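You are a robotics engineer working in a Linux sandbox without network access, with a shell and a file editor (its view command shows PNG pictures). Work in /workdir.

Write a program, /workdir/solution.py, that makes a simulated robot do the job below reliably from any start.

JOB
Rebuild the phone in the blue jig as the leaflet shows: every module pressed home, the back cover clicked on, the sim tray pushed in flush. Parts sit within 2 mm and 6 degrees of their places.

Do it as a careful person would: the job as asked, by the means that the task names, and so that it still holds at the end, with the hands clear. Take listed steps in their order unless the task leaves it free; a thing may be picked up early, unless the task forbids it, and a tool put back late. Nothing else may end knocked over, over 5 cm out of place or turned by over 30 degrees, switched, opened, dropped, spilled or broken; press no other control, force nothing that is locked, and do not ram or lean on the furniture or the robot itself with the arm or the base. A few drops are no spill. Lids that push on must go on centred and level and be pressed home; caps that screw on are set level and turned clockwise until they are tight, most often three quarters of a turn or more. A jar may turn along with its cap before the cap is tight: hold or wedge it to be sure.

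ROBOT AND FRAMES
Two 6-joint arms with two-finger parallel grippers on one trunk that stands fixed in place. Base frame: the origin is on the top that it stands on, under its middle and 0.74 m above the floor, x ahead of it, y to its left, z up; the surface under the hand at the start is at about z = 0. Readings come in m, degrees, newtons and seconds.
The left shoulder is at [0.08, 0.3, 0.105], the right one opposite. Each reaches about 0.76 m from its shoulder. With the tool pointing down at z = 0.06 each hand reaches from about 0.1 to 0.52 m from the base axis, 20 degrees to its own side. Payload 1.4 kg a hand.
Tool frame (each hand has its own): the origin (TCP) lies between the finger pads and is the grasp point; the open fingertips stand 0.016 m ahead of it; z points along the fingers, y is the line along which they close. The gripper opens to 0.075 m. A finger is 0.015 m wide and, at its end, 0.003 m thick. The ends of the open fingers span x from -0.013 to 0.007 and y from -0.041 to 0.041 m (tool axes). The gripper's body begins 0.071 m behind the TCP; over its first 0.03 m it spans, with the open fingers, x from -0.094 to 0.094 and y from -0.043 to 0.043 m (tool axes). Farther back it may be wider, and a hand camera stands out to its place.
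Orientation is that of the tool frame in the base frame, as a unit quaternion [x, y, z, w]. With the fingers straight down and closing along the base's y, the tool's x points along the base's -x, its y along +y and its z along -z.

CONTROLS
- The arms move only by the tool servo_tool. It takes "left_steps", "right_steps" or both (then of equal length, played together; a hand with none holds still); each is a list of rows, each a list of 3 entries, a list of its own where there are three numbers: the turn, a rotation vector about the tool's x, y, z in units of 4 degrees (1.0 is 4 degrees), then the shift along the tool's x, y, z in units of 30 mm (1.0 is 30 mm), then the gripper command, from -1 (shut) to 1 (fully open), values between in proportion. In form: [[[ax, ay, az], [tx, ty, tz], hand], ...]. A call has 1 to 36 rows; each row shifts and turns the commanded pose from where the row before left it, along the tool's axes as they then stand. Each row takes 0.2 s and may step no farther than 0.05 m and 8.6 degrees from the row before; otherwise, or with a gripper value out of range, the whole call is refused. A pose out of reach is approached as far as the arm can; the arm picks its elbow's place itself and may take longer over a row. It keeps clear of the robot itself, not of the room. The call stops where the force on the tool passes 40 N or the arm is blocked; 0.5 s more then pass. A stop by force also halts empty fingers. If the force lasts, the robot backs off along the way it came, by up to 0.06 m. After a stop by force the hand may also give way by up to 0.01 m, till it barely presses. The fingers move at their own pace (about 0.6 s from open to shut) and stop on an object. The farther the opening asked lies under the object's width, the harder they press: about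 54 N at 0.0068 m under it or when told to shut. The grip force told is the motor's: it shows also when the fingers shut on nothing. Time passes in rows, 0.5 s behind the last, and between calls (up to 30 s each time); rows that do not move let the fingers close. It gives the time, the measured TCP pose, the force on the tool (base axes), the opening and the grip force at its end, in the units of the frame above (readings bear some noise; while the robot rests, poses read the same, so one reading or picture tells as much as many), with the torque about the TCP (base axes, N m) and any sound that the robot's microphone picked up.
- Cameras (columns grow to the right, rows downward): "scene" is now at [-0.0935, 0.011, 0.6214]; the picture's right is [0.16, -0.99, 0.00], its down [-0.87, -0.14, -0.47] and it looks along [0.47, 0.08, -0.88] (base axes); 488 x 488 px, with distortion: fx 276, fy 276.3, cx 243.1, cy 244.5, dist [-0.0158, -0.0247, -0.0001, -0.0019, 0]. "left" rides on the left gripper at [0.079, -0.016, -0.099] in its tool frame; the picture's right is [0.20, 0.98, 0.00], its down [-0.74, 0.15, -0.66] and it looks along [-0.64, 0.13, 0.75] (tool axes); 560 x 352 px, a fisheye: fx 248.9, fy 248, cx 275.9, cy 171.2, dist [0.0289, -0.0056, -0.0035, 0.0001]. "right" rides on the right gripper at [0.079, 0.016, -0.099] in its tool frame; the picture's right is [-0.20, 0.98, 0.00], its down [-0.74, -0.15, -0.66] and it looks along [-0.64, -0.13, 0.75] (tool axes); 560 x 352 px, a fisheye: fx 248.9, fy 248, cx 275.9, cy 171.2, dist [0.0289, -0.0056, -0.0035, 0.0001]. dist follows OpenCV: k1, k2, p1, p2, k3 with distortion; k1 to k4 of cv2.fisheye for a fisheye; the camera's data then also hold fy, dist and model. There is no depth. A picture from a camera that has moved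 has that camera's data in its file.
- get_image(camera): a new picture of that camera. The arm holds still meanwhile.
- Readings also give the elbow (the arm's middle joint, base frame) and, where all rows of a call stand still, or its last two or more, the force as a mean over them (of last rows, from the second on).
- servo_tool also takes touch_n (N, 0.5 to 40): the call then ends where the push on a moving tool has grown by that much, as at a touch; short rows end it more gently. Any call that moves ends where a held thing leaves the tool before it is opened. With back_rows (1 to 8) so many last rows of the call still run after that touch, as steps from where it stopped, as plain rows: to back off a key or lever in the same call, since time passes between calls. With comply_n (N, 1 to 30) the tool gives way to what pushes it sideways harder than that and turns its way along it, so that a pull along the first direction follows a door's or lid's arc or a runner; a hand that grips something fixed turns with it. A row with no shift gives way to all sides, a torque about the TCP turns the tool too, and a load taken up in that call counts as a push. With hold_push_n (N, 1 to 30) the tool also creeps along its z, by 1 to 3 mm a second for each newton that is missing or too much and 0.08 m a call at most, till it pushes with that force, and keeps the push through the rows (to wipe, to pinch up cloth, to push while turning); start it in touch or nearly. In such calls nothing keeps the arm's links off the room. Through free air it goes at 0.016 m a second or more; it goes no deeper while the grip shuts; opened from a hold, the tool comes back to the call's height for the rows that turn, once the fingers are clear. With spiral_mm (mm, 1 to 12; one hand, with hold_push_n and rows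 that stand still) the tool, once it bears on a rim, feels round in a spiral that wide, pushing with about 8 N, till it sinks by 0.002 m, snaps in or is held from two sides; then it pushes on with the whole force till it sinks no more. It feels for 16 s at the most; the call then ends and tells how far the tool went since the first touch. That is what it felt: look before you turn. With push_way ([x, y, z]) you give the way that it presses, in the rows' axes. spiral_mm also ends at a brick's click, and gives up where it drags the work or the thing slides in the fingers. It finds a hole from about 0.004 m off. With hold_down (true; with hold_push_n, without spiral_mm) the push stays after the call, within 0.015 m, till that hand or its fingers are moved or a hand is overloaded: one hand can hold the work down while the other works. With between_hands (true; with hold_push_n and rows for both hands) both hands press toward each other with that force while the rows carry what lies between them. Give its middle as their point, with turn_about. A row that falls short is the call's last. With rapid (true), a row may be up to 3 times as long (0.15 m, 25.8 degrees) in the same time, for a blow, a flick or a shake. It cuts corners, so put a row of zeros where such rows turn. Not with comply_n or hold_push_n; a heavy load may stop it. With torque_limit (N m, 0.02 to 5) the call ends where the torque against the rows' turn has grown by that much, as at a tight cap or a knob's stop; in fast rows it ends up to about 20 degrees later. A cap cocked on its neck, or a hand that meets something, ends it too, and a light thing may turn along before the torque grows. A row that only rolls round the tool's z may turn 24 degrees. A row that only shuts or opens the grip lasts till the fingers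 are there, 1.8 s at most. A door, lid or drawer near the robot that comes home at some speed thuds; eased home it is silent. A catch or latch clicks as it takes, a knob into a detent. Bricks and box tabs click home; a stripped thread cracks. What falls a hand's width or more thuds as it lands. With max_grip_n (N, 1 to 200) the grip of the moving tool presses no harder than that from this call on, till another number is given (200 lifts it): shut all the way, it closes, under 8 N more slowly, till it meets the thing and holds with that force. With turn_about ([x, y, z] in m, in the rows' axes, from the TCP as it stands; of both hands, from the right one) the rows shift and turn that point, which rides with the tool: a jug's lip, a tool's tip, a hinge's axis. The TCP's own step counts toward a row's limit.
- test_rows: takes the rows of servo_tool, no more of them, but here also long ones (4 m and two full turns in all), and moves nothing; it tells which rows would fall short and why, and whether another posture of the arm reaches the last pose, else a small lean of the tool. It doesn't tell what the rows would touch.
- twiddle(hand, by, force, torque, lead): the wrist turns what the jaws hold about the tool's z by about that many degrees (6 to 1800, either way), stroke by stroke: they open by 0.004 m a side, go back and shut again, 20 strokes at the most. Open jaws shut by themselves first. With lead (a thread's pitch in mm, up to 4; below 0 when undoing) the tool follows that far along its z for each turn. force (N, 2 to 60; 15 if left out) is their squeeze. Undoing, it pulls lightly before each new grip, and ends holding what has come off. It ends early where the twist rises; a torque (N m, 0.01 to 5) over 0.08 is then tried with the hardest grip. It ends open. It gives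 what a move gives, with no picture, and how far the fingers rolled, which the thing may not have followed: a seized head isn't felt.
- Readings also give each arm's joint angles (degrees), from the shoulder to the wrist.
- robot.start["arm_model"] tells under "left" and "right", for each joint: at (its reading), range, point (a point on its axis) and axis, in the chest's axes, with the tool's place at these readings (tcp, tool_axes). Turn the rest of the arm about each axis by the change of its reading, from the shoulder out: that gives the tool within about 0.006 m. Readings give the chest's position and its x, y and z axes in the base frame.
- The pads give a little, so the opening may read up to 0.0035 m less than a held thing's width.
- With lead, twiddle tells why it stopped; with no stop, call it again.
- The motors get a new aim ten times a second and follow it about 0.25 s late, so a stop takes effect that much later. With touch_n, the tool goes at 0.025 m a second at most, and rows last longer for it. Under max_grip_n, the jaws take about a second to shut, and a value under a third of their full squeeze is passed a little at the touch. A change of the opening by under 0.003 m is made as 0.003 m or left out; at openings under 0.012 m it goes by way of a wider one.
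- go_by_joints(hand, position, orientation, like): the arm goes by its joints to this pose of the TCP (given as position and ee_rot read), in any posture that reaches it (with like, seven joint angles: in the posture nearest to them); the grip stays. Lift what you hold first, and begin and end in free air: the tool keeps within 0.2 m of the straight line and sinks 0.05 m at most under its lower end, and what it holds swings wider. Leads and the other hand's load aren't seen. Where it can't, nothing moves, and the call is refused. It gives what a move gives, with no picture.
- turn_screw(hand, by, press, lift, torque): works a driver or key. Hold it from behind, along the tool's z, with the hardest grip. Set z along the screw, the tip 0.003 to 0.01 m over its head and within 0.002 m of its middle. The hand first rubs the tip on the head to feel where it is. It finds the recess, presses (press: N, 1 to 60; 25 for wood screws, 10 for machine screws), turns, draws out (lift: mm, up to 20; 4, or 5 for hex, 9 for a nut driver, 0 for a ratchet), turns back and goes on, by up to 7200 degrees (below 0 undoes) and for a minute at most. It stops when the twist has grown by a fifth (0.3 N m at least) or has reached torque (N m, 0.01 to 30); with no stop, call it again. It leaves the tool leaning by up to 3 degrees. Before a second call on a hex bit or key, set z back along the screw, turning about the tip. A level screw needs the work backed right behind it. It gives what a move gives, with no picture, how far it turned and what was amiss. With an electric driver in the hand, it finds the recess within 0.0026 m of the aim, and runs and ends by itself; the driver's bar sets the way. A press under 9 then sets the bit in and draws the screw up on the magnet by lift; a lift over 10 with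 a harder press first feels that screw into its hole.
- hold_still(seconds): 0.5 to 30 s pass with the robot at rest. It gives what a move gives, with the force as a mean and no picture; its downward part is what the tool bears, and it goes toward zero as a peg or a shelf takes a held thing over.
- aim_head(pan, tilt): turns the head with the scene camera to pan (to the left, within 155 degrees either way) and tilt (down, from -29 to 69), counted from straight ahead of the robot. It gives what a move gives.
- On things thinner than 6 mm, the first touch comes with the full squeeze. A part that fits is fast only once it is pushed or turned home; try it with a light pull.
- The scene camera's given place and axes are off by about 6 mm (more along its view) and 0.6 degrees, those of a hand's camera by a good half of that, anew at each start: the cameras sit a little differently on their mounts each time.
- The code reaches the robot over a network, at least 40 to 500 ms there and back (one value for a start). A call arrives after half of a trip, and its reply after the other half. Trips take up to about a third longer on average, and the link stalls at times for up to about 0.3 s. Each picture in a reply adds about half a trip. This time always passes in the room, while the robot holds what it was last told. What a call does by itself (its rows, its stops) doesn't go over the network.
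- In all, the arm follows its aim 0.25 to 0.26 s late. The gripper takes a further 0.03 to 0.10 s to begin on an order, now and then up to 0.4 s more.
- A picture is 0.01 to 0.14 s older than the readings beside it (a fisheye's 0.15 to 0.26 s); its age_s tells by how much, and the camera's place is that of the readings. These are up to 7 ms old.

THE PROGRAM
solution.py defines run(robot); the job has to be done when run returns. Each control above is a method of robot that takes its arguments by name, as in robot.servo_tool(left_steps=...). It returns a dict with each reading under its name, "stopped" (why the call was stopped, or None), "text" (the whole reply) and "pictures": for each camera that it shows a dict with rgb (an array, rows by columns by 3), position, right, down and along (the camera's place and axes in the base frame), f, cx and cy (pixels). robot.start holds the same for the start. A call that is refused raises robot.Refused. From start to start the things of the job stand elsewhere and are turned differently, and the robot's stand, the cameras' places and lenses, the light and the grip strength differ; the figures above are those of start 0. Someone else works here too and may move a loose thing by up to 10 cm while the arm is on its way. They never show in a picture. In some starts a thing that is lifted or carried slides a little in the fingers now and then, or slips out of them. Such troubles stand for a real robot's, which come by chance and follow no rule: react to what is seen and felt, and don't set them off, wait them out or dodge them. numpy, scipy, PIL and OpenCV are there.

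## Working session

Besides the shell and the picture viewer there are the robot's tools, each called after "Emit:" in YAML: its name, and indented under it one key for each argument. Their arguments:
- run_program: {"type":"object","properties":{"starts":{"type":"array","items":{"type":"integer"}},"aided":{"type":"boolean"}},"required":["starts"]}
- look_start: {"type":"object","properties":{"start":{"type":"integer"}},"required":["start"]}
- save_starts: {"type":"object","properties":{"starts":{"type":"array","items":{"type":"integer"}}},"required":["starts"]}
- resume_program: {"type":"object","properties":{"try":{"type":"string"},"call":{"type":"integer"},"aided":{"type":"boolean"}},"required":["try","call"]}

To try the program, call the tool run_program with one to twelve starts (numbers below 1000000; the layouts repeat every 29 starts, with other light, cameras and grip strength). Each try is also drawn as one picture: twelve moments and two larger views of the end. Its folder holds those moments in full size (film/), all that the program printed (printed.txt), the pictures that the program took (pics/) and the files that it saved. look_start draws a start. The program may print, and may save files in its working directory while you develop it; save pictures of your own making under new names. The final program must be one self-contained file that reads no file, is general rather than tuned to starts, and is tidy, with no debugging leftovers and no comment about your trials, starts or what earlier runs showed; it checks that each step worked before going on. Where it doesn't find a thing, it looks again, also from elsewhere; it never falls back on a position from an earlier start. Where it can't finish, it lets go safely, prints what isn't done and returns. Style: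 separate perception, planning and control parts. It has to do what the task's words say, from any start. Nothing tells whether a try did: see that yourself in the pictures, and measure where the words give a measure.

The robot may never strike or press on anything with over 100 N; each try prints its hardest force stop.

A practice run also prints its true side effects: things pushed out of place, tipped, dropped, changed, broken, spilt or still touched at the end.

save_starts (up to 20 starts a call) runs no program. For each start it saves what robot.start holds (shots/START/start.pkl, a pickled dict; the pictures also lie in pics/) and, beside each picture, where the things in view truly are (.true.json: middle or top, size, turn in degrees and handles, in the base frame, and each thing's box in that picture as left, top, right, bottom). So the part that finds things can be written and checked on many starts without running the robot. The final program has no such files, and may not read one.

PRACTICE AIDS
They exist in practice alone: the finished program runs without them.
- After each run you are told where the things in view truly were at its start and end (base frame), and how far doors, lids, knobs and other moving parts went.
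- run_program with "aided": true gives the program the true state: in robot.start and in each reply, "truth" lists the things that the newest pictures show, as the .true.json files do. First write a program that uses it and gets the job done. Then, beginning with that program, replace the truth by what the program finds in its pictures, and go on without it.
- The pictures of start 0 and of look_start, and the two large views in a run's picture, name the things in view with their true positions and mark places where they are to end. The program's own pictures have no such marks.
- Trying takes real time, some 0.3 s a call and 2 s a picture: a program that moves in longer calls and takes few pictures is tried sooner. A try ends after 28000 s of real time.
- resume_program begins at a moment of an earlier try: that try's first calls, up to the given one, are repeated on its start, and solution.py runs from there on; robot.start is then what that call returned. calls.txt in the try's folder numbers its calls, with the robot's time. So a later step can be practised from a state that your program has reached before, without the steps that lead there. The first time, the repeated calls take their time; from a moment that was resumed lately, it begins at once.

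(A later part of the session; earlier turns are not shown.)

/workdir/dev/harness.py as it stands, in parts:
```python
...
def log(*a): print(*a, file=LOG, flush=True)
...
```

```bash
cd /workdir && cat dev/t82.py; OMP_NUM_THREADS=1 python dev/t82.py 046 2>&1 | cut -c1-260
```

```text
"""one line per run: deviations of the final truth from the seats"""
import glob,sys,pickle,re,numpy as np
SEAT={'port board':(0,-57,27),'main board':(0,29,29),'radio shield':(15,37,31),'shield plate':(-10,29,31),'earpiece':(-17,55,28),'small camera':(2,55,28),'large camera':(18,55,28),'vibration motor':(6,-43,28),'loudspeaker':(-14,-43,28),'battery':(-5.5,-12,28),'link strip':(22,-18,30),'back cover':(0,0,31),'sim tray':(-14.7,29,25)}
for d in sorted(glob.glob('runs/%s*'%sys.argv[1])):
    rec=pickle.load(open(d+'/rec.pkl','rb'))['rec']; last={}; frame=None
    for n,(name,k,r) in enumerate(rec):
        tr=r.get('truth') or []
        f=[t for t in tr if 'phone frame' in t['name'] and 'centre' in t]
        if not f: continue
        f=f[0]; a=np.radians(f['yaw']+90); R=np.array([[np.cos(a),np.sin(a)],[-np.sin(a),np.cos(a)]])
        for t in tr:
            for p in SEAT:
                if p in t['name'] and 'centre' in t and not(p=='battery' and 'phone' not in t['name']):
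                    c=np.array(t['centre'])*1000; last[p]=(np.r_[R@(c[:2]-np.array(f['centre'][:2])*1000),c[2]]-SEAT[p],t['tilt'],t['yaw']-f['yaw'],n)
    bad=['%s %s tilt %d yaw %d @%d'%(p,v[0].round(),v[1],v[2],v[3]) for p,v in last.items() if abs(v[0][:2]).max()>1.6 or abs(v[0][2])>0.9 or v[1]>2 or (p not in('vibration motor',) and min(abs((v[2]+45)%90-45),99)>3)]
    print(d[5:],len(rec),'calls','missing',[p for p in SEAT if p not in last] or '', bad or 'ok')
046_start232 643 calls missing  ok
046_start233 862 calls missing  ok
046_start234 676 calls missing  ok
046_start235 670 calls missing  ok
046_start236 721 calls missing  ok
046_start237 732 calls missing  ok
046_start238 914 calls missing  ok
046_start239 759 calls missing  ok
046_start240 641 calls missing  ok
046_start241 610 calls missing  ok
046_start242 665 calls missing  ok
046_start243 808 calls missing  ok
```

```bash
cd /workdir && cat dev/f.sh; for r in 233 236 238 243; do echo "=== $r"; grep -nE "TROUBLE|^==|MISS|TURN" runs/046_start$r/log.txt | grep -B4 -A4 TROUBLE | cut -c1-170 | head -40; done
```

```text
#!/bin/bash
# f.sh RUN FROM_PATTERN [lines] [width] : compact log view
sed -n "/$2/,\$p" /workdir/runs/$1/log.txt | sed -e 's/array//g' -e 's/servo //' -e 's/rows /r/' -e 's/ wall .*//' -e 's/^   //' -e 's/  */ /g' -e 's/ t=[0-9.]*//' | grep -vE "picture [0-9]|^drift|r2 F=.{0,24}op=[0-9.]* gf=[0-9.]* $|first_reach|every row" | cut -c1-${4:-150} | head -${3:-40}
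=== 233
1105:== @696 pick sim tray left yaw 0 pitch 30 cost 0.0 wall 1583
1120:== @706 insert sim tray wall 1605
1163:MISS 2 [2.6 0.8]
1177:MISS 4 [0.8 2.3]
1274:TROUBLE sim tray the sim tray does not go into its slot
1275:== @808 recover sim tray wall 1825
1277:== @809 survey wall 1827
1284:== @812 insert sim tray wall 1834
1325:== @839 push_flush sim tray wall 1887
=== 236
189:== @116 choose radio shield  wall 188
191:== @117 pick radio shield left yaw 0 pitch 0 cost 1.7 wall 188
199:MISS 1 [0.6 7.2]
201:MISS 2 [0.5 6.2]
202:TROUBLE radio shield something is in the left hand's way
203:== @123 recover radio shield wall 198
204:== @123 survey wall 198
217:== @126 find radio shield  wall 206
222:== @129 confirm radio shield  wall 219
=== 238
478:== @290 lies_home earpiece wall 530
494:== @301 take_out earpiece wall 563
495:== @301 choose earpiece  wall 563
497:== @302 pick earpiece left yaw 0 pitch 0 cost 0.0 wall 564
511:TROUBLE earpiece the earpiece does not go home
512:== @311 recover earpiece wall 580
514:== @312 survey wall 581
526:== @314 lay_in earpiece wall 589
550:== @327 press earpiece left yaw 0 pitch 0 cost 0.0  wall 620
--
609:== @367 bear_on earpiece left yaw 0 pitch 0 cost 0.0   wall 704
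622:== @376 bear_on earpiece left yaw 0 pitch 0 cost 0.0   wall 722
634:== @384 bear_on earpiece left yaw 0 pitch 0 cost 0.0  wall 737
647:== @393 lies_home earpiece wall 751
670:TROUBLE earpiece the earpiece is not at its seat
671:== @410 recover earpiece wall 796
672:== @410 survey wall 796
684:== @412 find earpiece  wall 802
689:== @415 confirm earpiece  wall 816
=== 243
151:== @85 fit_in radio shield wall 172
152:== @85 fetch radio shield wall 172
153:== @85 choose radio shield  wall 172
155:== @86 pick radio shield left yaw 0 pitch 0 cost 0.2 wall 172
171:TROUBLE radio shield the left hand did not get through: stopped in row 3 (left hand): the held thing left the tool; the commanded pose is now the measured one
172:== @97 recover radio shield wall 188
176:== @99 survey wall 190
189:== @102 find radio shield  wall 197
194:== @105 confirm radio shield  wall 211
207:== @114 confirm radio shield  wall 253
233:== @132 fetch radio shield wall 358
234:== @132 turn_over radio shield  wall 358
235:TROUBLE radio shield no hand can take the radio shield where it lies
236:== @132 recover radio shield wall 358
237:== @132 survey wall 358
249:== @134 find radio shield  wall 371
254:== @137 confirm radio shield  wall 385
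--
765:== @453 bear_on vibration motor right yaw 0 pitch 10 cost 13.2   wall 1106
787:== @470 bear_on vibration motor right yaw 0 pitch 10 cost 13.2   wall 1138
794:MISS 2 [1.3 2.3]
796:MISS 3 [2.2 4. ]
797:TROUBLE vibration motor something is in the right hand's way
798:== @476 recover vibration motor wall 1149
799:== @476 survey wall 1149
811:== @479 press vibration motor left yaw 0 pitch 0 cost 0.0  wall 1170
812:== @479 ease_in vibration motor left yaw 0 pitch 0 cost 0.0 wall 1170
```

```bash
cd /workdir && dev/f.sh 046_start238 "== @2[0-9][0-9] fit_in earpiece" 260 170 | grep -E "==|HOME|release|drop|touch|after|TROUBLE|held|TRUE" | cut -c1-190 | head -90
```

```text
(no output)
```

```bash
cd /workdir && cat dev/hist.py; cat dev/pic.py | head -30
```

```text
import sys,pickle,numpy as np,glob
np.set_printoptions(suppress=True,linewidth=200,precision=1)
for d in sorted(glob.glob('/workdir/runs/'+sys.argv[1]+'*')):
    r=pickle.load(open(d+'/rec.pkl','rb'))['rec']
    prev=None; out=[]
    for i,(n,k,rep) in enumerate(r):
        for t in rep.get('truth') or []:
            if sys.argv[2] in t['name'] and 'centre' in t and 'rest' not in t['name']:
                cur=(tuple((np.array(t['centre'])*1000).round().astype(int).tolist()),t['yaw'],t['tilt'])
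                if cur!=prev: out.append('#%d %s y%.0f t%s'%(i+1,*cur))
                prev=cur
    print(d.split('/')[-1],'; '.join(out[-int(sys.argv[3]):]))
# pic.py RUN:N ... : the N-th pictures of a run (as numbered in log.txt), upright, side by side
import sys, pickle, numpy as np, cv2
sys.path.insert(0,'/workdir/dev')
from view import mont
out=[]; cache={}
cols=int(sys.argv[1]); k=float(sys.argv[2])
for a in sys.argv[3:]:
    run,ns=a.split(':')
    if run not in cache: cache[run]=pickle.load(open('/workdir/runs/%s/rec.pkl'%run,'rb'))
    d=cache[run]; pics=[(kk['camera'],r) for n,kk,r in d['rec'] if n=='get_image']
    for n in ns.split(','):
        cam,r=pics[int(n)-1-d.get('first_pic',0)]; im=r['pictures'][cam]['rgb']
        im=np.ascontiguousarray(im if cam=='scene' else im[::-1,::-1])
        out.append(cv2.putText(cv2.copyMakeBorder(im[:352] if cam!='scene' else im[60:412],0,0,0,560-im.shape[1],cv2.BORDER_CONSTANT),n,(3,14),0,0.5,(255,255,0)))
mont(out,cols,'/workdir/pics/a.png',k)
```

```bash
cd /workdir && awk 'NR>=395 && NR<=780' runs/046_start238/log.txt | grep -E "^==|HOME|release|^drop|touch|after|TROUBLE|held" | sed -e 's/ wall .*//' -e 's/array//g' -e 's/  */ /g' | cut -c1-150 | head -90; python dev/hist.py 046_start238 earpiece 40
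```

```text
HOME earpiece 3 [-1.14 0.04 0.98] (([250., 75., 29.]), 1.0, 8, ([24., 33.]))
== @243 ease_in earpiece left yaw 0 pitch 0 cost 0.0
== @243 bear_on earpiece left yaw 0 pitch 0 cost 0.0 
touch [-0.31 0.21 1.29]
after [0.02 0.54 0.95] [] 0.8391536360715577
== @254 bear_on earpiece left yaw 0 pitch 0 cost 0.0 
touch [-0.79 -0.62 1.96]
after [-0.25 -0.37 1.81] [] 1.1087643091830799
== @262 bear_on earpiece left yaw 0 pitch 0 cost 0.0 
touch [-0.6 0.83 1.64]
after [-0.71 0.09 1.56] [] 1.044984273918267
== @272 bear_on earpiece left yaw 0 pitch 0 cost 0.0 
touch [ 1.57 -0.84 0.47]
after [-0.47 -1.64 0.45] [] 0.551917206628417
== @282 bear_on earpiece left yaw 0 pitch 0 cost 0.0 
touch [ 1.03 -0.75 1.41]
after [ 0.73 -0.72 1.31] [] 0.6937522632228195
== @290 lies_home earpiece
HOME earpiece 3 [-1.5 -0.16 1. ] (([249., 74., 29.]), 1.0, 8, ([24., 33.]))
== @301 take_out earpiece
== @301 choose earpiece 
== @302 pick earpiece left yaw 0 pitch 0 cost 0.0
held off [ 0.14 -0. 0. -0. -0.05 -0. ]
TROUBLE earpiece the earpiece does not go home
== @311 recover earpiece
== @312 survey
== @314 lay_in earpiece
drop 4.844285714285716 hover 8.100000000000001
release [ 0.17 -0.41 -0.06]
== @327 press earpiece left yaw 0 pitch 0 cost 0.0 
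== @327 bear_on earpiece left yaw 0 pitch 0 cost 0.0 
touch [ 0.63 -0.4 0.33]
after [ 0.29 -1.32 0.33] [] 0.9161288800073351
== @336 lies_home earpiece
HOME earpiece 3 [-0.25 1.13 0.71] (([251., 76., 29.]), 0.0, 17, ([24., 33.]))
== @347 ease_in earpiece left yaw 0 pitch 0 cost 0.0
== @347 bear_on earpiece left yaw 0 pitch 0 cost 0.0 
touch [-0.11 0.85 -0.16]
after [-0.95 -0.41 -3.93] [] 0.35214858148557937
== @358 bear_on earpiece left yaw 0 pitch 0 cost 0.0 
touch [-0. -0.65 3.44]
after [ 0.1 -0.51 3.39] [] 0.8382271329663311
== @367 bear_on earpiece left yaw 0 pitch 0 cost 0.0 
touch [-0.03 -0.95 3.91]
after [-0.34 -1.37 3.66] [] 1.064639377785035
== @376 bear_on earpiece left yaw 0 pitch 0 cost 0.0 
touch [-0.03 0.11 3.73]
after [-1.01 -0.87 3.44] [] 0.9505991344165992
== @384 bear_on earpiece left yaw 0 pitch 0 cost 0.0 
touch [ 0.27 -1.11 3.52]
after [-0.18 -1.59 3.39] [] 0.8407730208453614
== @393 lies_home earpiece
TROUBLE earpiece the earpiece is not at its seat
== @410 recover earpiece
== @410 survey
== @412 find earpiece 
== @415 confirm earpiece 
== @419 fetch earpiece
== @419 turn_over earpiece 
== @421 pick earpiece left yaw -90 pitch -55 cost 8.8
held off [0.66 0. 0.16 0. 0.4 0. ]
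== @446 set_down earpiece 
== @450 find earpiece 
== @454 confirm earpiece 
== @457 choose earpiece 
== @458 pick earpiece left yaw 0 pitch 0 cost 0.0
held off [ 0.03 0. 0.1 -0. -0.02 -0. ]
== @468 lay_in earpiece
drop 4.844285714285716 hover 8.100000000000001
046_start238 #372 (251, 75, 29) y-80 t89; #373 (251, 75, 29) y-85 t89; #374 (251, 75, 29) y-82 t89; #375 (251, 75, 29) y-87 t89; #376 (251, 75, 30) y-90 t90; #378 (251, 75, 30) y98 t90; #379 (251, 75, 30) y96 t90; #380 (251, 75, 29) y117 t90; #381 (251, 75, 29) y-173 t90; #382 (251, 75, 29) y109 t90; #383 (251, 75, 29) y97 t90; #384 (251, 75, 30) y-90 t90; #389 (251, 75, 29) y69 t90; #390 (251, 75, 29) y76 t90; #391 (251, 75, 29) y77 t91; #392 (251, 75, 29) y68 t90; #393 (251, 75, 30) y-90 t90; #445 (251, 75, 30) y-16 t90; #446 (251, 75, 42) y-12 t90; #447 (336, 142, 22) y-121 t173; #448 (337, 142, 20) y-121 t173; #449 (341, 149, 3) y81 t0; #467 (341, 149, 3) y80 t0; #468 (341, 149, 16) y80 t0; #469 (341, 149, 51) y80 t0; #470 (251, 75, 46) y89 t0; #472 (252, 75, 37) y90 t0; #473 (252, 74, 36) y90 t0; #475 (252, 74, 32) y90 t0; #477 (252, 75, 29) y89 t7; #484 (251, 75, 27) y90 t0; #487 (251, 75, 28) y90 t0; #540 (251, 75, 27) y90 t0; #542 (251, 75, 28) y90 t0; #731 (251, 74, 28) y90 t0; #739 (251, 74, 27) y90 t0; #740 (251, 74, 28) y90 t0; #852 (251, 75, 27) y90 t0; #855 (251, 75, 28) y90 t0; #881 (252, 75, 28) y90 t0
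```

```bash
cd /workdir && awk 'NR>=189 && NR<=235' runs/046_start236/log.txt | sed -e 's/ wall .*//' -e 's/array//g' -e 's/  */ /g' | cut -c1-200; python dev/hist.py 046_start236 "radio shield" 40 | cut -c1-600
```

```text
== @116 choose radio shield 
 #117 test every row is in reach
== @117 pick radio shield left yaw 0 pitch 0 cost 1.7
 #118 servo left rows 10 t=130.6 F=[2.1, -1.7, 0.3] op=22.0 gf=0.1 
 #119 picture 23 left
L23 boa m0.88 s2.0 jump [-1.3 -2.2 0.9] tip [ 61.7 -42.1 52.5] | m0.86 e0.88 px658 rel [ 0.3 -0.1 0. 0. -0. 0.8] TRUE [417. 153. 15.] 14 tilt 0
 #120 servo left rows 2 t=132.2 F=[-3.1, -0.4, 0.6] op=22.0 gf=0.0 
 #121 picture 24 left
L24 boa m0.86 s1.5 jump [0.3 0.1 0.1] tip [ 59.8 -40.2 22.9] | m0.85 e0.79 px778 rel [ 0.2 -0.1 -0. -0. 0. 0.1] TRUE [417. 153. 15.] 14 tilt 0
 #122 servo left rows 3 t=133.9 F=[0.4, -0.4, 4.4] op=22.0 gf=0.1 
MISS 1 [0.6 7.2]
 #123 servo left rows 3 t=135.1 F=[-0.6, -0.9, 3.5] op=21.9 gf=0.1 
MISS 2 [0.5 6.2]
TROUBLE radio shield something is in the left hand's way
== @123 recover radio shield
== @123 survey
 #124 servo left rows 5 t=136.7 F=[0.6, 0.0, -0.6] op=22.0 gf=0.0 
 #125 servo left rows 14 t=140.1 F=[0.7, -0.1, -0.2] op=22.0 gf=0.1 
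 #126 picture 25 scene
afar 0.56 0.88 [265. -34.]
afar 0.52 0.76 [265. -34.]
afar 0.35 0.36 [312. -78.]
afar 0.56 0.85 [345. 170.]
afar 0.41 0.56 [345. 171.]
afar 0.48 0.86 [ 250. -244.]
afar 0.75 0.89 [386. -55.]
afar 0.65 0.89 [385. -56.]
afar 0.54 0.76 [390. -36.]
== @126 find radio shield 
 #127 test every row is in reach
 #128 servo left rows 15 t=146.2 F=[-1.9, 0.8, -0.6] op=75.0 gf=0.0 
 #129 picture 26 left
search [(np.float64(1.84), ([414., 152., 16.]), 15, 0), (np.float64(1.55), ([415., 152., 17.]), 0, 180), (np.float64(0.98), ([413., 151., 19.]), 94, 159), (np.float64(0.72), ([414., 151., 18.]), -79, 
== @129 confirm radio shield 
 #130 test every row is in reach
 #131 servo left rows 2 t=154.3 F=[3.3, 0.1, -0.1] op=75.0 gf=0.1 
 #132 picture 27 left
confirm [(np.float64(1.89), ([414., 152., 16.]), 14, 0), (np.float64(1.88), ([414., 152., 15.]), 14, 0), (np.float64(1.52), ([415., 152., 17.]), 0, 180), (np.float64(1.42), ([415., 151., 22.]), -162, 
 #133 test every row is in reach
 #134 servo left rows 28 t=164.7 F=[-0.4, 0.5, -0.3] op=75.0 gf=0.1 
 #135 picture 28 left
confirm [(np.float64(1.58), ([414., 152., 16.]), 14, 0), (np.float64(1.57), ([414., 152., 15.]), 14, 0), (np.float64(1.57), ([414., 152., 15.]), 14, 0), (np.float64(0.76), ([415., 152., 17.]), 0, 180)
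NOTE radio shield board rest [414. 152. 16.] 14 tilt 0 TRUE (([417., 153., 15.]), 14.0, 0, ([14., 17.]))
== @135 fetch radio shield
== @135 choose radio shield 
 #136 test every row is in reach
== @136 pick radio shield left yaw -90 pitch 0 cost 11.1
046_start236 #1 (417, 153, 15) y-76 t0; #150 (417, 153, 16) y-76 t2; #151 (417, 153, 28) y-76 t2; #152 (417, 153, 54) y-76 t2; #153 (280, 5, 47) y-90 t2; #155 (282, 8, 39) y-90 t2; #156 (283, 8, 38) y-90 t2; #158 (282, 9, 37) y-90 t2; #159 (283, 8, 38) y-90 t2; #160 (283, 7, 38) y-90 t2; #161 (282, 8, 36) y-90 t2; #163 (283, 7, 36) y-90 t2; #165 (283, 7, 32) y-90 t0; #175 (283, 7, 31) y-91 t0; #198 (283, 8, 31) y-90 t0; #375 (283, 7, 31) y-90 t0; #378 (283, 8, 31) y-90 t0; #417 (283, 7, 31) y-90 t0; #657 (283, 7, 31) y-91 t0; #659 (283, 7, 31) y-90 t0; #667 (283, 8, 31) y-91 t0; #669 (283, 7, 
```

```bash
cd /workdir && awk 'NR>=1120 && NR<=1325' runs/046_start233/log.txt | grep -E "^insert|^==|MISS|TROUBLE|^L" | sed -e 's/ wall .*//' -e 's/array//g' -e 's/  */ /g' | cut -c1-170 | head -90; python dev/hist.py 046_start233 "sim tray" 70 | cut -c1-2200
```

```text
== @706 insert sim tray
L149 jig m0.77 s3.4 jump [-0.3 1. 0.7] tip [-69.2 30.5 26.7] | m0.89 e0.82 px453 rel [-44.3 1.3 2.9 0.2 0.8 0.2] TRUE [261. 50. 27.] 0 tilt 3
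L150 jig m0.77 s1.7 jump [-0.6 -0.5 0.1] tip [-59.8 28.9 25.6] | m0.93 e0.61 px461 rel [-34.2 -0.3 1.5 0.7 0.2 -0.1] TRUE [270. 49. 26.] 0 tilt 3
insert 2 [-0.2 0.62 0.42]
insert -1 [-1.74 1.22 0.64]
insert -4 [-4.15 1.69 0.13]
insert -7 [-6.31 1.71 -0.67]
L151 jig m0.77 s0.7 jump [-0.5 -0.3 0.1] tip [-59.9 28.4 26.2] | m0.96 e0.79 px496 rel [-34.6 -0.7 3. 0.4 -3.3 0.1] TRUE [271. 48. 27.] 0 tilt 4
L152 jig m0.76 s1.4 jump [ 0.2 0.2 -0. ] tip [-59.4 29. 26.5] | m0.95 e0.81 px493 rel [-33.6 -0.2 3.1 0.2 -3.2 0.1] TRUE [271. 49. 28.] 0 tilt 4
insert 2 [-1.77 1.93 0.13]
insert -1 [-2.57 1.62 0.01]
insert -4 [-5.11 1.14 -0.48]
MISS 2 [2.6 0.8]
L153 jig m0.77 s0.5 jump [-0.1 -0.2 0.2] tip [-60.4 29.3 24.7] | m0.94 e0.77 px502 rel [-35.3 0.2 1.5 0.4 -3.2 0.1] TRUE [270. 49. 26.] 0 tilt 4
MISS 4 [0.8 2.3]
L154 jig m0.76 s0.3 jump [-0.2 -0.1 -0.1] tip [-59.4 28.2 26.5] | m0.95 e0.82 px491 rel [-33.6 -0.9 3.1 0.2 -3.1 -0.3] TRUE [271. 48. 28.] -1 tilt 4
L155 jig m0.76 s1.1 jump [-0.4 -0.3 0.3] tip [-59.8 29.1 25.6] | m0.95 e0.75 px496 rel [-34.4 0. 2.3 0.1 -3.4 -0.3] TRUE [271. 49. 27.] 0 tilt 4
insert 2 [-1.23 -0.11 0.56]
insert -1 [-3.43 0.1 0.26]
insert -4 [-4.62 0.31 -0.19]
L156 jig m0.76 s0.8 jump [-0.7 0. -0.2] tip [-60.1 29. 26.7] | m0.96 e0.80 px488 rel [-34.5 -0.1 3.3 0.3 -3. -0.1] TRUE [270. 49. 28.] 0 tilt 4
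L157 jig m0.77 s1.4 jump [0.6 0.1 0.1] tip [-59. 29.5 27.3] | m0.96 e0.82 px492 rel [-33.3 0.4 3.8 0.2 -3.1 0. ] TRUE [272. 49. 28.] 0 tilt 4
L158 jig m0.76 s0.5 jump [-0.1 0. 0.1] tip [-59.5 29.1 26.9] | m0.96 e0.82 px489 rel [-34.2 -0. 3.6 0.4 -2.9 -0.3] TRUE [271. 49. 28.] -1 tilt 4
insert 2 [ 0.31 -0.49 2.93]
insert -1 [-2.52 0.45 1.84]
insert -4 [-5.11 0.44 1.43]
L159 jig m0.76 s0.6 jump [ 0.2 0.1 -0.2] tip [-59.4 29.4 24.2] | m0.94 e0.78 px510 rel [-33.8 0.4 1. 0.2 -3.8 0.1] TRUE [271. 49. 26.] 0 tilt 4
insert 2 [-0.39 -0.31 -0.04]
insert -1 [-2.28 0.83 -0.66]
insert -4 [-2.06 0.85 -1.27]
insert -7 [-4.08 1.28 -1.16]
insert -10 [-5.28 1.73 -0.9 ]
L160 jig m0.76 s0.9 jump [-0.5 -0.1 0.4] tip [-59.2 29.5 28.3] | m0.96 e0.71 px486 rel [-33.3 0.4 4.8 0. -3.1 -0. ] TRUE [271. 49. 30.] 0 tilt 4
L161 jig m0.76 s0.9 jump [0.4 0.5 0. ] tip [-59.3 29.8 26.2] | m0.97 e0.78 px489 rel [-33.3 0.7 2.6 0.2 -3. 0. ] TRUE [271. 49. 27.] 0 tilt 3
L162 jig m0.76 s0.7 jump [-0.2 -0.3 -0.2] tip [-59.7 28.9 26.1] | m0.97 e0.78 px492 rel [-33.9 -0.2 2.5 0.2 -3.1 0.1] TRUE [271. 49. 27.] 0 tilt 3
insert 2 [-0.64 0.17 1.86]
insert -1 [-2.43 0.45 0.91]
insert -4 [-4.75 0.47 0.31]
TROUBLE sim tray the sim tray does not go into its slot
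== @808 recover sim tray
== @809 survey
== @812 insert sim tray
L164 jig m0.76 s2.7 jump [-0.7 0.1 0.4] tip [-70. 28. 25.4] | m0.92 e0.83 px478 rel [-44.5 -1.3 0.4 0. -1.4 0.4] TRUE [261. 48. 25.] 0 tilt 2
L165 jig m0.77 s0.7 jump [-0. 0.2 0.1] tip [-60.4 30.5 24.9] | m0.89 e0.72 px463 rel [-34.3 1.4 -0.5 0.4 0. 0.2] TRUE [271. 50. 24.] 0 tilt 2
L166 jig m0.76 s0.7 jump [-0.2 -0.5 0.1] tip [-59.7 28.6 25.9] | m0.91 e0.66 px468 rel [-33.3 -0.5 0.4 -0. -0.9 -0. ] TRUE [271. 48. 25.] 0 tilt 2
insert 2 [0.11 0.16 0.74]
insert -1 [-0.99 0.7 0.41]
insert -4 [-0.87 0.53 0.57]
insert -7 [-1.91 0.71 0.56]
insert -10 [-2.86 -0.01 0.37]
insert -13 [-4.43 0.9 -0.03]
L167 jig m0.77 s0.7 jump [-0.1 0.3 -0.1] tip [-69.3 30.3 25.6] | m0.94 e0.78 px489 rel [-21.8 0.2 0. 0. -1.7 -1.7] TRUE [283. 49. 25.] 0 tilt 4
== @839 push_flush sim tray
046_start233 #746 (271, 48, 28) y-91 t4; #750 (270, 50, 27) y-90 t4; #751 (270, 49, 26) y-90 t4; #754 (271, 49, 27) y-90 t4; #756 (273, 49, 26) y-91 t4; #757 (273, 49, 26) y-91 t3; #758 (275, 49, 25) y-91 t3; #759 (272, 49, 28) y-90 t3; #760 (271, 49, 29) y-90 t3; #761 (271, 50, 27) y-90 t4; #762 (270, 49, 28) y-90 t4; #764 (272, 49, 28) y-90 t4; #767 (271, 49, 28) y-90 t4; #768 (270, 50, 27) y-90 t4; #769 (271, 49, 28) y-91 t4; #771 (273, 48, 29) y-91 t4; #772 (274, 48, 27) y-91 t3; #773 (274, 48, 27) y-91 t4; #774 (271, 48, 26) y-90 t4; #775 (271, 49, 26) y-90 t4; #777 (273, 48, 26) y-90 t5; #778 (273, 49, 25) y-91 t4; #779 (278, 49, 25) y-90 t4; #780 (278, 49, 25) y-91 t4; #781 (279, 50, 25) y-91 t4; #782 (271, 49, 28) y-90 t3; #783 (271, 49, 27) y-90 t3; #788 (271, 49, 28) y-90 t4; #789 (271, 49, 30) y-90 t4; #791 (272, 49, 27) y-90 t3; #792 (272, 49, 28) y-90 t3; #793 (272, 49, 27) y-90 t3; #794 (271, 50, 28) y-90 t3; #795 (271, 48, 28) y-90 t3; #796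 (271, 49, 27) y-90 t3; #800 (270, 49, 26) y-91 t3; #801 (271, 48, 28) y-91 t3; #802 (271, 48, 26) y-90 t3; #803 (271, 49, 27) y-90 t3; #805 (273, 49, 27) y-90 t3; #806 (274, 49, 27) y-91 t4; #807 (274, 48, 27) y-91 t6; #808 (261, 49, 29) y-91 t7; #809 (261, 48, 29) y-91 t7; #810 (261, 49, 54) y-90 t7; #811 (261, 324, 141) y-92 t14; #813 (261, 48, 25) y-90 t2; #815 (271, 50, 24) y-90 t2; #816 (271, 50, 25) y-90 t2; #817 (272, 48, 25) y-90 t2; #818 (270, 49, 25) y-90 t2; #819 (271, 49, 25) y-90 t2; #820 (272, 48, 26) y-90 t2; #821 (272, 48, 25) y-90 t2; #822 (271, 50, 24) y-90 t2; #824 (272, 48, 25) y-90 t2; #825 (271, 49, 26) y-90 t2; #826 (271, 49, 25) y-90 t2; #828 (271, 48, 25) y-90 t2; #831 (274, 49, 25) y-90 t2; #832 (276, 50, 25) y-90 t3; #833 (279, 50, 25) y-90 t4; #834 (281, 49, 25) y-90 t4; #835 (283, 49, 25) y-91 t4; #836 (283, 49, 25) y-90 t5; #837 (283, 49, 25) y-90 t4; #850 (284, 49, 25) y-90 t3; #851 (291, 49, 25) y-89 t0; #852 (298, 49, 25) y-90 t0; #853 (303, 49, 25) y-90 t0
```

```bash
cd /workdir && for d in runs/039* runs/045* runs/046*; do grep -E "^HOME|ease_in|^== .* press " $d/log.txt | sed -e 's/ wall .*//' -e 's/array//g' -e 's/  */ /g' -e 's/ yaw .*//' | awk -v r=$(basename $d) '/^HOME/{h=$0} / ease_in /{ if ($0 !~ /battery/ || h!="") print r, $2, h; h=""} / press /{h=""}' ; done | cut -c1-170
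```

```text
039_start126 @432 HOME vibration motor 3 [-1.09 -0.39 0.79] (([322., -24., 29.]), -16.0, 13, ([24., 33.]))
045_start206 @62 HOME port board 3 [ 0.89 -0.03 2.07] (([319., -36., 30.]), 1.0, 13, ([24., 37.]))
045_start206 @102 
045_start206 @234 HOME port board 3 [-0.2 1.39 1.25] (([318., -35., 29.]), 1.0, 7, ([25., 32.]))
045_start219 @361 HOME vibration motor 3 [-0.95 -0.39 0.89] (([273., 26., 29.]), 0.0, 13, ([24., 33.]))
046_start232 @328 HOME vibration motor 3 [-0.9 0.22 0.85] (([223., 26., 29.]), 0.0, 13, ([24., 33.]))
046_start233 @242 HOME earpiece 3 [0.55 2.29 1.51] (([302., 77., 29.]), 1.0, 3, ([26., 33.]))
046_start237 @456 HOME battery 3 [-0.66 0.18 0.79] (([312., 57., 28.]), 0.0, 0, ([25., 31.]))
046_start238 @190 HOME earpiece 3 [-0.69 0.35 0.98] (([250., 75., 29.]), 0.0, 8, ([24., 33.]))
046_start238 @243 HOME earpiece 3 [-1.14 0.04 0.98] (([250., 75., 29.]), 1.0, 8, ([24., 33.]))
046_start238 @347 HOME earpiece 3 [-0.25 1.13 0.71] (([251., 76., 29.]), 0.0, 17, ([24., 33.]))
046_start239 @419 HOME vibration motor 3 [-0.78 0.12 0.79] (([323., 76., 29.]), 1.0, 12, ([24., 33.]))
046_start243 @434 HOME vibration motor 3 [-0.8 -0.32 0.77] (([323., 76., 29.]), -1.0, 12, ([24., 33.]))
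046_start243 @479 
```

```bash
cd /workdir && sed -n 1,203p src/b_models.py
```

```text
# ----------------------------------------------------------------------------
# Models of the things. Each has its origin in the middle of its underside and,
# once built in, its axes along the jig's: y toward the phone's camera end.
# ----------------------------------------------------------------------------

COLOURS = {
    "table": (185, 150, 100), "finger": (62, 60, 58), "blue": (55, 125, 215), "pad": (62, 62, 62),
    "screw": (205, 205, 205), "case": (165, 165, 165), "deck": (150, 152, 156), "rib": (62, 62, 64),
    "slot": (15, 15, 15), "pink": (200, 155, 170), "post": (170, 130, 140), "green": (40, 125, 70),
    "navy": (70, 95, 170), "chip": (65, 65, 68), "die": (100, 100, 108), "gold": (220, 175, 60),
    "steel": (200, 200, 202), "copper": (215, 125, 65), "white": (225, 225, 215), "black": (55, 55, 55),
    "red": (190, 55, 50), "glass": (50, 52, 65), "yellow": (240, 200, 60), "orange": (230, 140, 40),
    "teal": (65, 165, 160),
}

POST_TOP = 14.0
DECK = 28.0
RIM = 30.0
POCKETS = [  # middle, size and floor
    (-5.5, -12.3, 43.5, 47.9, 25.4), (0, -57.1, 54.2, 12.1, 25.4), (-14, -43.7, 26.3, 12.7, 25.4),
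    (6.4, -43.7, 12.7, 12.7, 25.5), (18.6, 55.1, 14.7, 14.4, 24.6), (1.9, 55.1, 13.4, 13.3, 25.1),
    (-16.6, 55, 18.2, 11.2, 25.2)]


def jig_solids():
    """The jig with the open phone frame in it."""
    solids = [box(0, 0, 83.5, 180.2, 0, 5.7, "blue"), box(0, 0, 51.9, 144.5, 5.7, 22, "pad")]
    for a in (1, -1):
        solids.append(span(-16, 16, 66.6 * a, 72.2 * a, 5.7, 26.9, "blue"))
        for b in (1, -1):
            solids += [disc(34.2 * a, 82.4 * b, 5.6, 5.7, 7.5, "screw"),
                       span(30.6 * a, 36.1 * a, 44.2 * b, 58.2 * b, 5.7, 26.9, "blue")]
    outer, inner = rounded(56.75, 128.75, 3.75, 3), rounded(55, 127, 2.85, 3)
    solids += [box(0, 0, 60, 132, 22.4, DECK - 0.07, "case", 5.4), prism(inner, 26, DECK, "deck")]
    for x, y, size_x, size_y, _ in POCKETS:
        low, high = rounded(size_x, size_y, 0) + (x, y), rounded(size_x + 2.15, size_y + 2.15, 0) + (x, y)
        solids.append(Solid([(*p, DECK - 0.7) for p in low] + [(*p, DECK + 0.02) for p in high], "rib", "deck"))
    for x, y, size_x, size_y, floor in POCKETS:
        solids.append(Solid(box(x, y, size_x, size_y, floor, DECK - 0.68, "rib").points, "rib", "deck"))
    solids += ring(outer, inner, 25, RIM, "rib")
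    solids += [box(0, y, 55.2, 1.24, 27, 29.05, "rib") for y in (46.35, 12.2)]
    return solids + [span(-30.03, -29, 20.7, 37.5, 25.2, 27.15, "slot")]


def finger_solids(opening, margin=0.0):
    """Both fingers in the tip's axes: the tool's, moved to the middle of the fingertips' edge."""
    sections = [(-0.8, -6, 6, -0.14, 2.7), (-27.3, -30.7, 5.7, 0.83, 7.66), (-67.7, -56.7, 6, 3.3, 24.4)]
    corners = [[(x, 0.5065 * opening + y, z + margin) for x in (back - margin, front + margin)
                for y in (inner - margin, outer + margin)] for z, back, front, inner, outer in sections]
    return [Solid(np.array(lower + upper) * (1, side, 1), "finger")
            for side in (1, -1) for lower, upper in zip(corners, corners[1:])]


TIP_IN_TOOL = pose((-0.8, 0, 16.5))
TIP_LENGTH = 12.0
WIDEST = 75.0
PALM = [span(-30, 9, -80, 80, -96, -62, "finger")]
GRIPPER_BODY = np.array([*product((-94, -47, 47, 94), (-43, 0, 43), (-87.5, -117.5)),
                         *product((-10,), (-85, 85), (-70,)), *product((-50, 50), (-45, 45), (-160, -210))])


def hand_outline(opening):
    return np.vstack([GRIPPER_BODY, *(solid.points for solid in finger_solids(opening))])


@dataclass
class Grip:
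    """A way to hold a part: the hand's yaws, the place of the fingertips' middle,
    the part's width there, and the pitches that the hand may have, best first."""
    yaws: tuple
    point: tuple
    width: float
    pitches: tuple = (0, 5, -5, 10, -10, 15, -15, 20, -20)


ACROSS_X, ACROSS_Y = (90, -90), (0, 180)


@dataclass(eq=False)
class Part:
    """`grips` are listed best first. `post` is its stand's place and size on its rest.
    It takes a `push` of so many newtons at most, looks the same after a turn by `symmetry`,
    and its underside is `hollow` so deep.
    `lies` are the poses in which it can lie on a level top: face up, face down, and on its sides."""
    name: str
    solids: list
    rest: str
    post: tuple
    seat: tuple
    grips: list
    snaps: bool = True
    push: float = 33.0
    symmetry: float = 360.0
    hollow: float = 0.0

    def __post_init__(self):
        self.size = np.ptp(np.vstack([solid.points for solid in self.solids]), axis=0)
        self.top = self.height((0, 0))
        self.pushes = np.outer(np.arange(self.push, 6, -6)[::-1], (0, 0, -1))
        half = self.size[:2] / 2 - 0.6
        grid = np.stack(np.meshgrid(*[np.linspace(-end, end, 2 + int(end)) for end in half]), -1).reshape(-1, 2)
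        tops = surface(self.solids, grid)
        sole = self.hollow * (abs(grid) < half - 0.1).all(1)
        self.skin = np.vstack([np.c_[grid, sole][tops > 0], np.c_[grid, tops][tops > 0]])
        self.centre = pose((0, 0, self.size[2] / 2))
        sides = [(90, 0, 0), (0, 90, 0), (-90, 0, 0), (0, -90, 0)][:int(np.ceil(self.symmetry / 90))]
        self.lies = []
        for turn in [(0, 0, 0), (180, 0, 0)] + sides:
            height = abs(pose(turn=turn)[2, :3]) @ self.size
            if height < 7 * self.size[2]:
                self.lies.append(pose((0, 0, height / 2), turn) @ inverse(self.centre))

    def height(self, place):
        return surface(self.solids, np.array([place[:2]], float))[0]


def both_ways(size_x, size_y, z):
    return [Grip(ACROSS_Y, (0, 0, z), size_y), Grip(ACROSS_X, (0, 0, z), size_x)]


def shield_solids(size_x, size_y, height, colour, holes):
    inside = Solid(box(0, 0, size_x - 1.6, size_y - 1.6, -0.02, 2, colour).points, colour, colour)
    return [box(0, 0, size_x, size_y, 0, height, colour, 1.5), inside] + [
        box(*hole, 1.1, 1.1, 2.2, height + 0.03, "black") for hole in holes]


def camera_solids(side, barrel, glass, colour):
    return [box(0, 0, side, side, 0, 5.1, "steel"),
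            disc(0, 0, barrel, 1, 7.8, colour), disc(0, 0, glass, 1, 7.9, "glass")]


PORT_BOARD = Part(
    "port board",
    [box(0, 0, 53.7, 11.5, 0, 1.35, "navy"), box(22.3, 2.2, 7.6, 6.3, 0.5, 2.3, "gold"),
     box(11, 0, 6, 7.9, 0.5, 4.3, "chip"), box(0, -1.5, 8.4, 7.4, 0.5, 4.2, "steel"),
     box(-17.1, 0, 11.9, 7.9, 0.5, 4.3, "chip")],
    "module rest", (-45.1, -42.1, 34.6, 7.6, 14), (0, -57.1, 25.4),
    [Grip(ACROSS_Y, (0, 0, -1.4), 11.5), Grip(ACROSS_Y, (-17.1, 0, 1.4), 7.9), Grip(ACROSS_Y, (13, 0, 1.4), 7.9)])
MAIN_BOARD = Part(
    "main board",
    [box(0, 0, 53.7, 32.1, 0, 1.6, "green"), box(-10, 0, 23, 19, 1, 3.65, "chip"),
     box(-10, 0, 12.1, 12.2, 1, 3.75, "die"), box(15, 8, 13.8, 9.9, 1, 3.55, "chip"),
     box(22.3, -11.2, 6.6, 6, 1, 1.9, "gold")],
    "board rest", (-45, 30, 39.5, 20.5, 14.3), (0, 29.3, DECK),
    both_ways(53.7, 32, -1.2) + [Grip(ACROSS_Y, (-10, 0, 1.6), 19)])
RADIO_SHIELD = Part(
    "radio shield", shield_solids(16.8, 12.9, 2.8, "copper", [(-4, 0), (4, 0)]),
    "board rest", (60.1, -40.1, 10.4, 7.4, 16), (15, 37.3, 29.5), both_ways(17, 13, 0), symmetry=180, hollow=2)
SHIELD_PLATE = Part(
    "shield plate", shield_solids(26.1, 22.1, 3, "steel", product((-8, 0, 8), (-6, 6))),
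    "board rest", (-55, -28.2, 17.2, 14.5, 16), (-10, 29.3, 29.5), both_ways(26, 22, 0), symmetry=180, hollow=2)
EARPIECE = Part(
    "earpiece", [box(0, 0, 17.1, 9.9, 0, 6, "white", 0.8), box(0, 0, 12.8, 4.8, 1, 6.05, "chip")],
    "board rest", (60.2, -2.1, 11.4, 7.2, 14), (-16.6, 55, 25.4), both_ways(17, 10, 3),
    snaps=False, push=15, symmetry=180)
SMALL_CAMERA = Part(
    "small camera", camera_solids(11.5, 10.1, 5.75, "red"),
    "board rest", (60.2, 36, 7.7, 7.9, 14), (1.9, 55.1, 25.1), both_ways(11.5, 11.5, 2.3), symmetry=90)
LARGE_CAMERA = Part(
    "large camera", camera_solids(12.5, 10.9, 6.7, "black"),
    "board rest", (18, 36, 8.6, 8.3, 14), (18.6, 55.1, 24.6), both_ways(12.5, 12.5, 2.3), symmetry=90)
MOTOR = Part(
    "vibration motor", [disc(0, 0, 11.3, 0, 5.7, "gold"), disc(0, 0, 7, 1, 5.8, "chip")],
    "module rest", (14.1, -2, 7.6, 7.5, 14), (6.4, -43.7, 25.3), both_ways(11.3, 11.3, 2.7),
    snaps=False, push=7, symmetry=0.1)
LOUDSPEAKER = Part(
    "loudspeaker", [box(0, 0, 25.7, 11.9, 0, 6.4, "black", 1), box(0, 0, 18.3, 8.3, 1, 6.5, "steel")],
    "module rest", (14.1, -42.1, 17.8, 7.7, 14), (-14, -43.7, 25.4), both_ways(25.7, 12, 3.2), symmetry=180)
BATTERY = Part(
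    "battery", [box(0, 0, 42.5, 47.2, 0, 5.95, "chip"), span(-21.2, 21.2, 17.4, 23.65, 5, 6, "yellow")],
    "module rest", (-46.1, 24.2, 28, 33, 14), (-5.5, -12.3, 25.4), both_ways(42.5, 47, 2.8)[::-1],
    snaps=False, push=15)
LINK_STRIP = Part(
    "link strip",
    [box(0, 0, 8.4, 76, 0, 2.25, "orange")] + [box(0, y, 7.9, 7.7, 2.25, 4.6, "steel") for y in (-34.2, 34.2)],
    "module rest", (60.3, 4, 5.4, 47.4, 14), (22.3, -18, 28.1),
    [Grip(ACROSS_X, (0, y, -0.5), 8.4) for y in (0, -18, 18, -32, 32)], symmetry=180)
BACK_COVER = Part(
    "back cover",
    [box(0, 0, 59.5, 132, 0, 7.6, "teal", 5.7), box(10.6, 54.7, 33.8, 18.2, 1, 7.7, "black", 4.7),
     disc(18.9, 54.7, 12.1, 1, 7.8, "steel"), disc(2.5, 54.7, 10.8, 1, 7.8, "steel"),
     disc(18.9, 54.7, 9.4, 1, 7.85, "glass"), disc(2.5, 54.7, 8.35, 1, 7.85, "glass")],
    None, None, (0, 0, DECK), [Grip(ACROSS_X, (0, y, 2.5), 60) for y in (0, -25, 25)], hollow=5)
SIM_TRAY = Part(
    "sim tray",
    [span(-12.6, 15.1, -8.05, 8.05, 0, 1.45, "steel"), span(-15.1, -12.6, -8, 8, 0, 1.75, "teal"),
     span(-8, 7.8, -5.5, 5.5, 0.5, 1.55, "white"), span(-2.8, 6.3, -3.85, 3.85, 0.5, 1.6, "gold")],
    "board rest", (2, -28.2, 19.8, 11.5, 14), (-15, 29.1, 25.1),
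    [Grip((0,), (-10, 0, -3.2), 16, (30, 25, 35)), Grip((0,), (-12.5, 0, -2.4), 16, (20, 15)),
     Grip((0,), (-14.5, 0, -1.4), 16, (10, 5, 0))], snaps=False)

LEAFLET_ORDER = [PORT_BOARD, MAIN_BOARD, RADIO_SHIELD, SHIELD_PLATE, EARPIECE, SMALL_CAMERA, LARGE_CAMERA,
                 LOUDSPEAKER, MOTOR, BATTERY, LINK_STRIP, BACK_COVER, SIM_TRAY]


def rest_solids(name):
    return [box(0, 0, 170, 120, 0, 6, "pink")] + [
        box(*part.post[:4], 6, part.post[4], "post") for part in LEAFLET_ORDER if part.rest == name]


FIXTURES = {"jig": jig_solids(), "board rest": rest_solids("board rest"), "module rest": rest_solids("module rest")}
```

```bash
cd /workdir && cat > dev/t83.py <<'EOF'
import glob,re,sys,numpy as np
np.set_printoptions(suppress=True,precision=2,linewidth=200)
rows={}
for d in sorted(sum([glob.glob('runs/%s*'%p) for p in sys.argv[1:]],[])):
    for l in open(d+'/log.txt'):
        m=re.match(r'HOME (.*?) (\d) \[(.*?)\] .*?\), (-?[\d.]+), (\d+),',l)
        if m: rows.setdefault((m[1],int(m[5])>2),[]).append([float(x) for x in m[3].split()])
for k,v in sorted(rows.items()):
    v=np.array(v); print(k,len(v),'mean',v.mean(0),'sd',v.std(0),'min',v.min(0),'max',v.max(0))
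EOF
python dev/t83.py 039 045 046; for r in 039_start126 045_start219 046_start232 046_start239 046_start243; do echo $r; awk '/lay_in vibration/{f=1} f&&/^release|^drop|^== .* pick|^L/{print} /press vibration/{if(f)exit}' runs/$r/log.txt | tail -3 | sed -e 's/  */ /g' | cut -c1-190; grep -m1 "pick vibration" runs/$r/log.txt | cut -c1-80; done
```

```text
('battery', False) 73 mean [ 0.17 -0.11 -0.52] sd [0.26 0.21 0.51] min [-0.83 -0.45 -2.8 ] max [0.62 0.43 0.79]
('earpiece', False) 72 mean [-0.15  0.08 -0.22] sd [0.13 0.2  0.13] min [-0.33 -0.2  -0.48] max [0.27 0.45 0.12]
('earpiece', True) 5 mean [-0.61  0.73  1.04] sd [0.71 0.9  0.26] min [-1.5  -0.16  0.71] max [0.55 2.29 1.51]
('port board', True) 2 mean [0.34 0.68 1.66] sd [0.55 0.71 0.41] min [-0.2  -0.03  1.25] max [0.89 1.39 2.07]
('vibration motor', False) 72 mean [-0.09 -0.01 -0.08] sd [0.22 0.31 0.13] min [-0.45 -0.66 -0.37] max [0.48 0.56 0.21]
('vibration motor', True) 5 mean [-0.9  -0.15  0.82] sd [0.11 0.27 0.04] min [-1.09 -0.39  0.77] max [-0.78  0.22  0.89]
039_start126
L95 jig m0.91 s1.2 jump [ 0.2 -0.1 0.2] tip [ 6.5 -43.7 33. ] | m0.62 e0.63 px208 rel [-1.4 -0.1 5.3 0. -1.2 0.2] TRUE [322. -24. 33.] -17 tilt 0
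release [ 0.14 -0.04 0.43]
L96 jig m0.91 s3.1 jump [-0.8 1. -0.1] tip [ 6.6 -42.4 44.6] | m0.87 e0.66 px334 rel [-1. -1. -0. -1.8 8.2 -1.4] TRUE [323. -25. 29.] -16 tilt 13
== @375 pick vibration motor right yaw 0 pitch 0 cost 1.6 wall 818
045_start219
L82 jig m0.91 s1.8 jump [ 0.1 -0.4 0.5] tip [ 5.2 -44.2 32.2] | m0.78 e0.60 px207 rel [-1. -0.5 5.7 -0.1 -1.1 0.2] TRUE [273. 26. 34.] 0 tilt 0
release [-0.15 -0.46 -0.12]
L83 jig m0.91 s2.1 jump [ 0.3 0.4 -0.5] tip [ 4.9 -44.5 43.2] | m0.90 e0.70 px303 rel [ -0.9 -0.9 -0.1 -1.5 8.2 -10.1] TRUE [273. 26. 29.] 0 tilt 12
== @321 pick vibration motor right yaw 0 pitch 0 cost 2.1 wall 611
046_start232
L78 jig m0.89 s0.8 jump [-0.4 0.1 -0.2] tip [ 5.8 -43.7 32.1] | m0.69 e0.67 px173 rel [-0.5 -0.1 4.5 0. -1.3 0.2] TRUE [223. 26. 32.] 0 tilt 1
release [-0.43 -0.03 -0.62]
L79 jig m0.90 s3.7 jump [ 0.3 0.1 -1. ] tip [ 5.3 -43.1 42.9] | m0.91 e0.65 px306 rel [-0.8 -0.3 0. -2. 7.6 -6.4] TRUE [223. 26. 29.] 0 tilt 12
== @287 pick vibration motor right yaw 0 pitch 0 cost 0.0 wall 524
046_start239
L93 jig m0.89 s0.6 jump [ 0.1 0. -0.1] tip [ 4.9 -43.8 33.2] | m0.89 e0.65 px195 rel [-0.2 0.1 4.9 -0.1 -2.5 0.1] TRUE [323. 76. 33.] 1 tilt 3
release [ 0.23 0.03 -0.44]
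L94 jig m0.89 s2.7 jump [ 0.4 -0.3 0.6] tip [ 4.4 -43.7 45.4] | m0.89 e0.72 px321 rel [-0.8 0.4 0. 1.5 8.5 6.1] TRUE [323. 76. 29.] 1 tilt 13
== @358 pick vibration motor left yaw 0 pitch 5 cost 10.5 wall 747
046_start243
L95 jig m0.89 s0.6 jump [-0.1 -0.1 -0.3] tip [ 5.8 -43.7 33.2] | m0.87 e0.55 px162 rel [-1. -0.1 5. 0.2 -1. 0.1] TRUE [323. 77. 32.] 0 tilt 0
release [-0.15 -0.05 -0.52]
L96 jig m0.90 s2.0 jump [ 0.4 -0.1 0.6] tip [ 5. -44.2 44.7] | m0.91 e0.59 px270 rel [-0.3 -0.9 -0.2 -2.7 6.7 -6.9] TRUE [323. 76. 29.] -1 tilt 13
== @385 pick vibration motor right yaw 0 pitch 10 cost 13.2 wall 929
```

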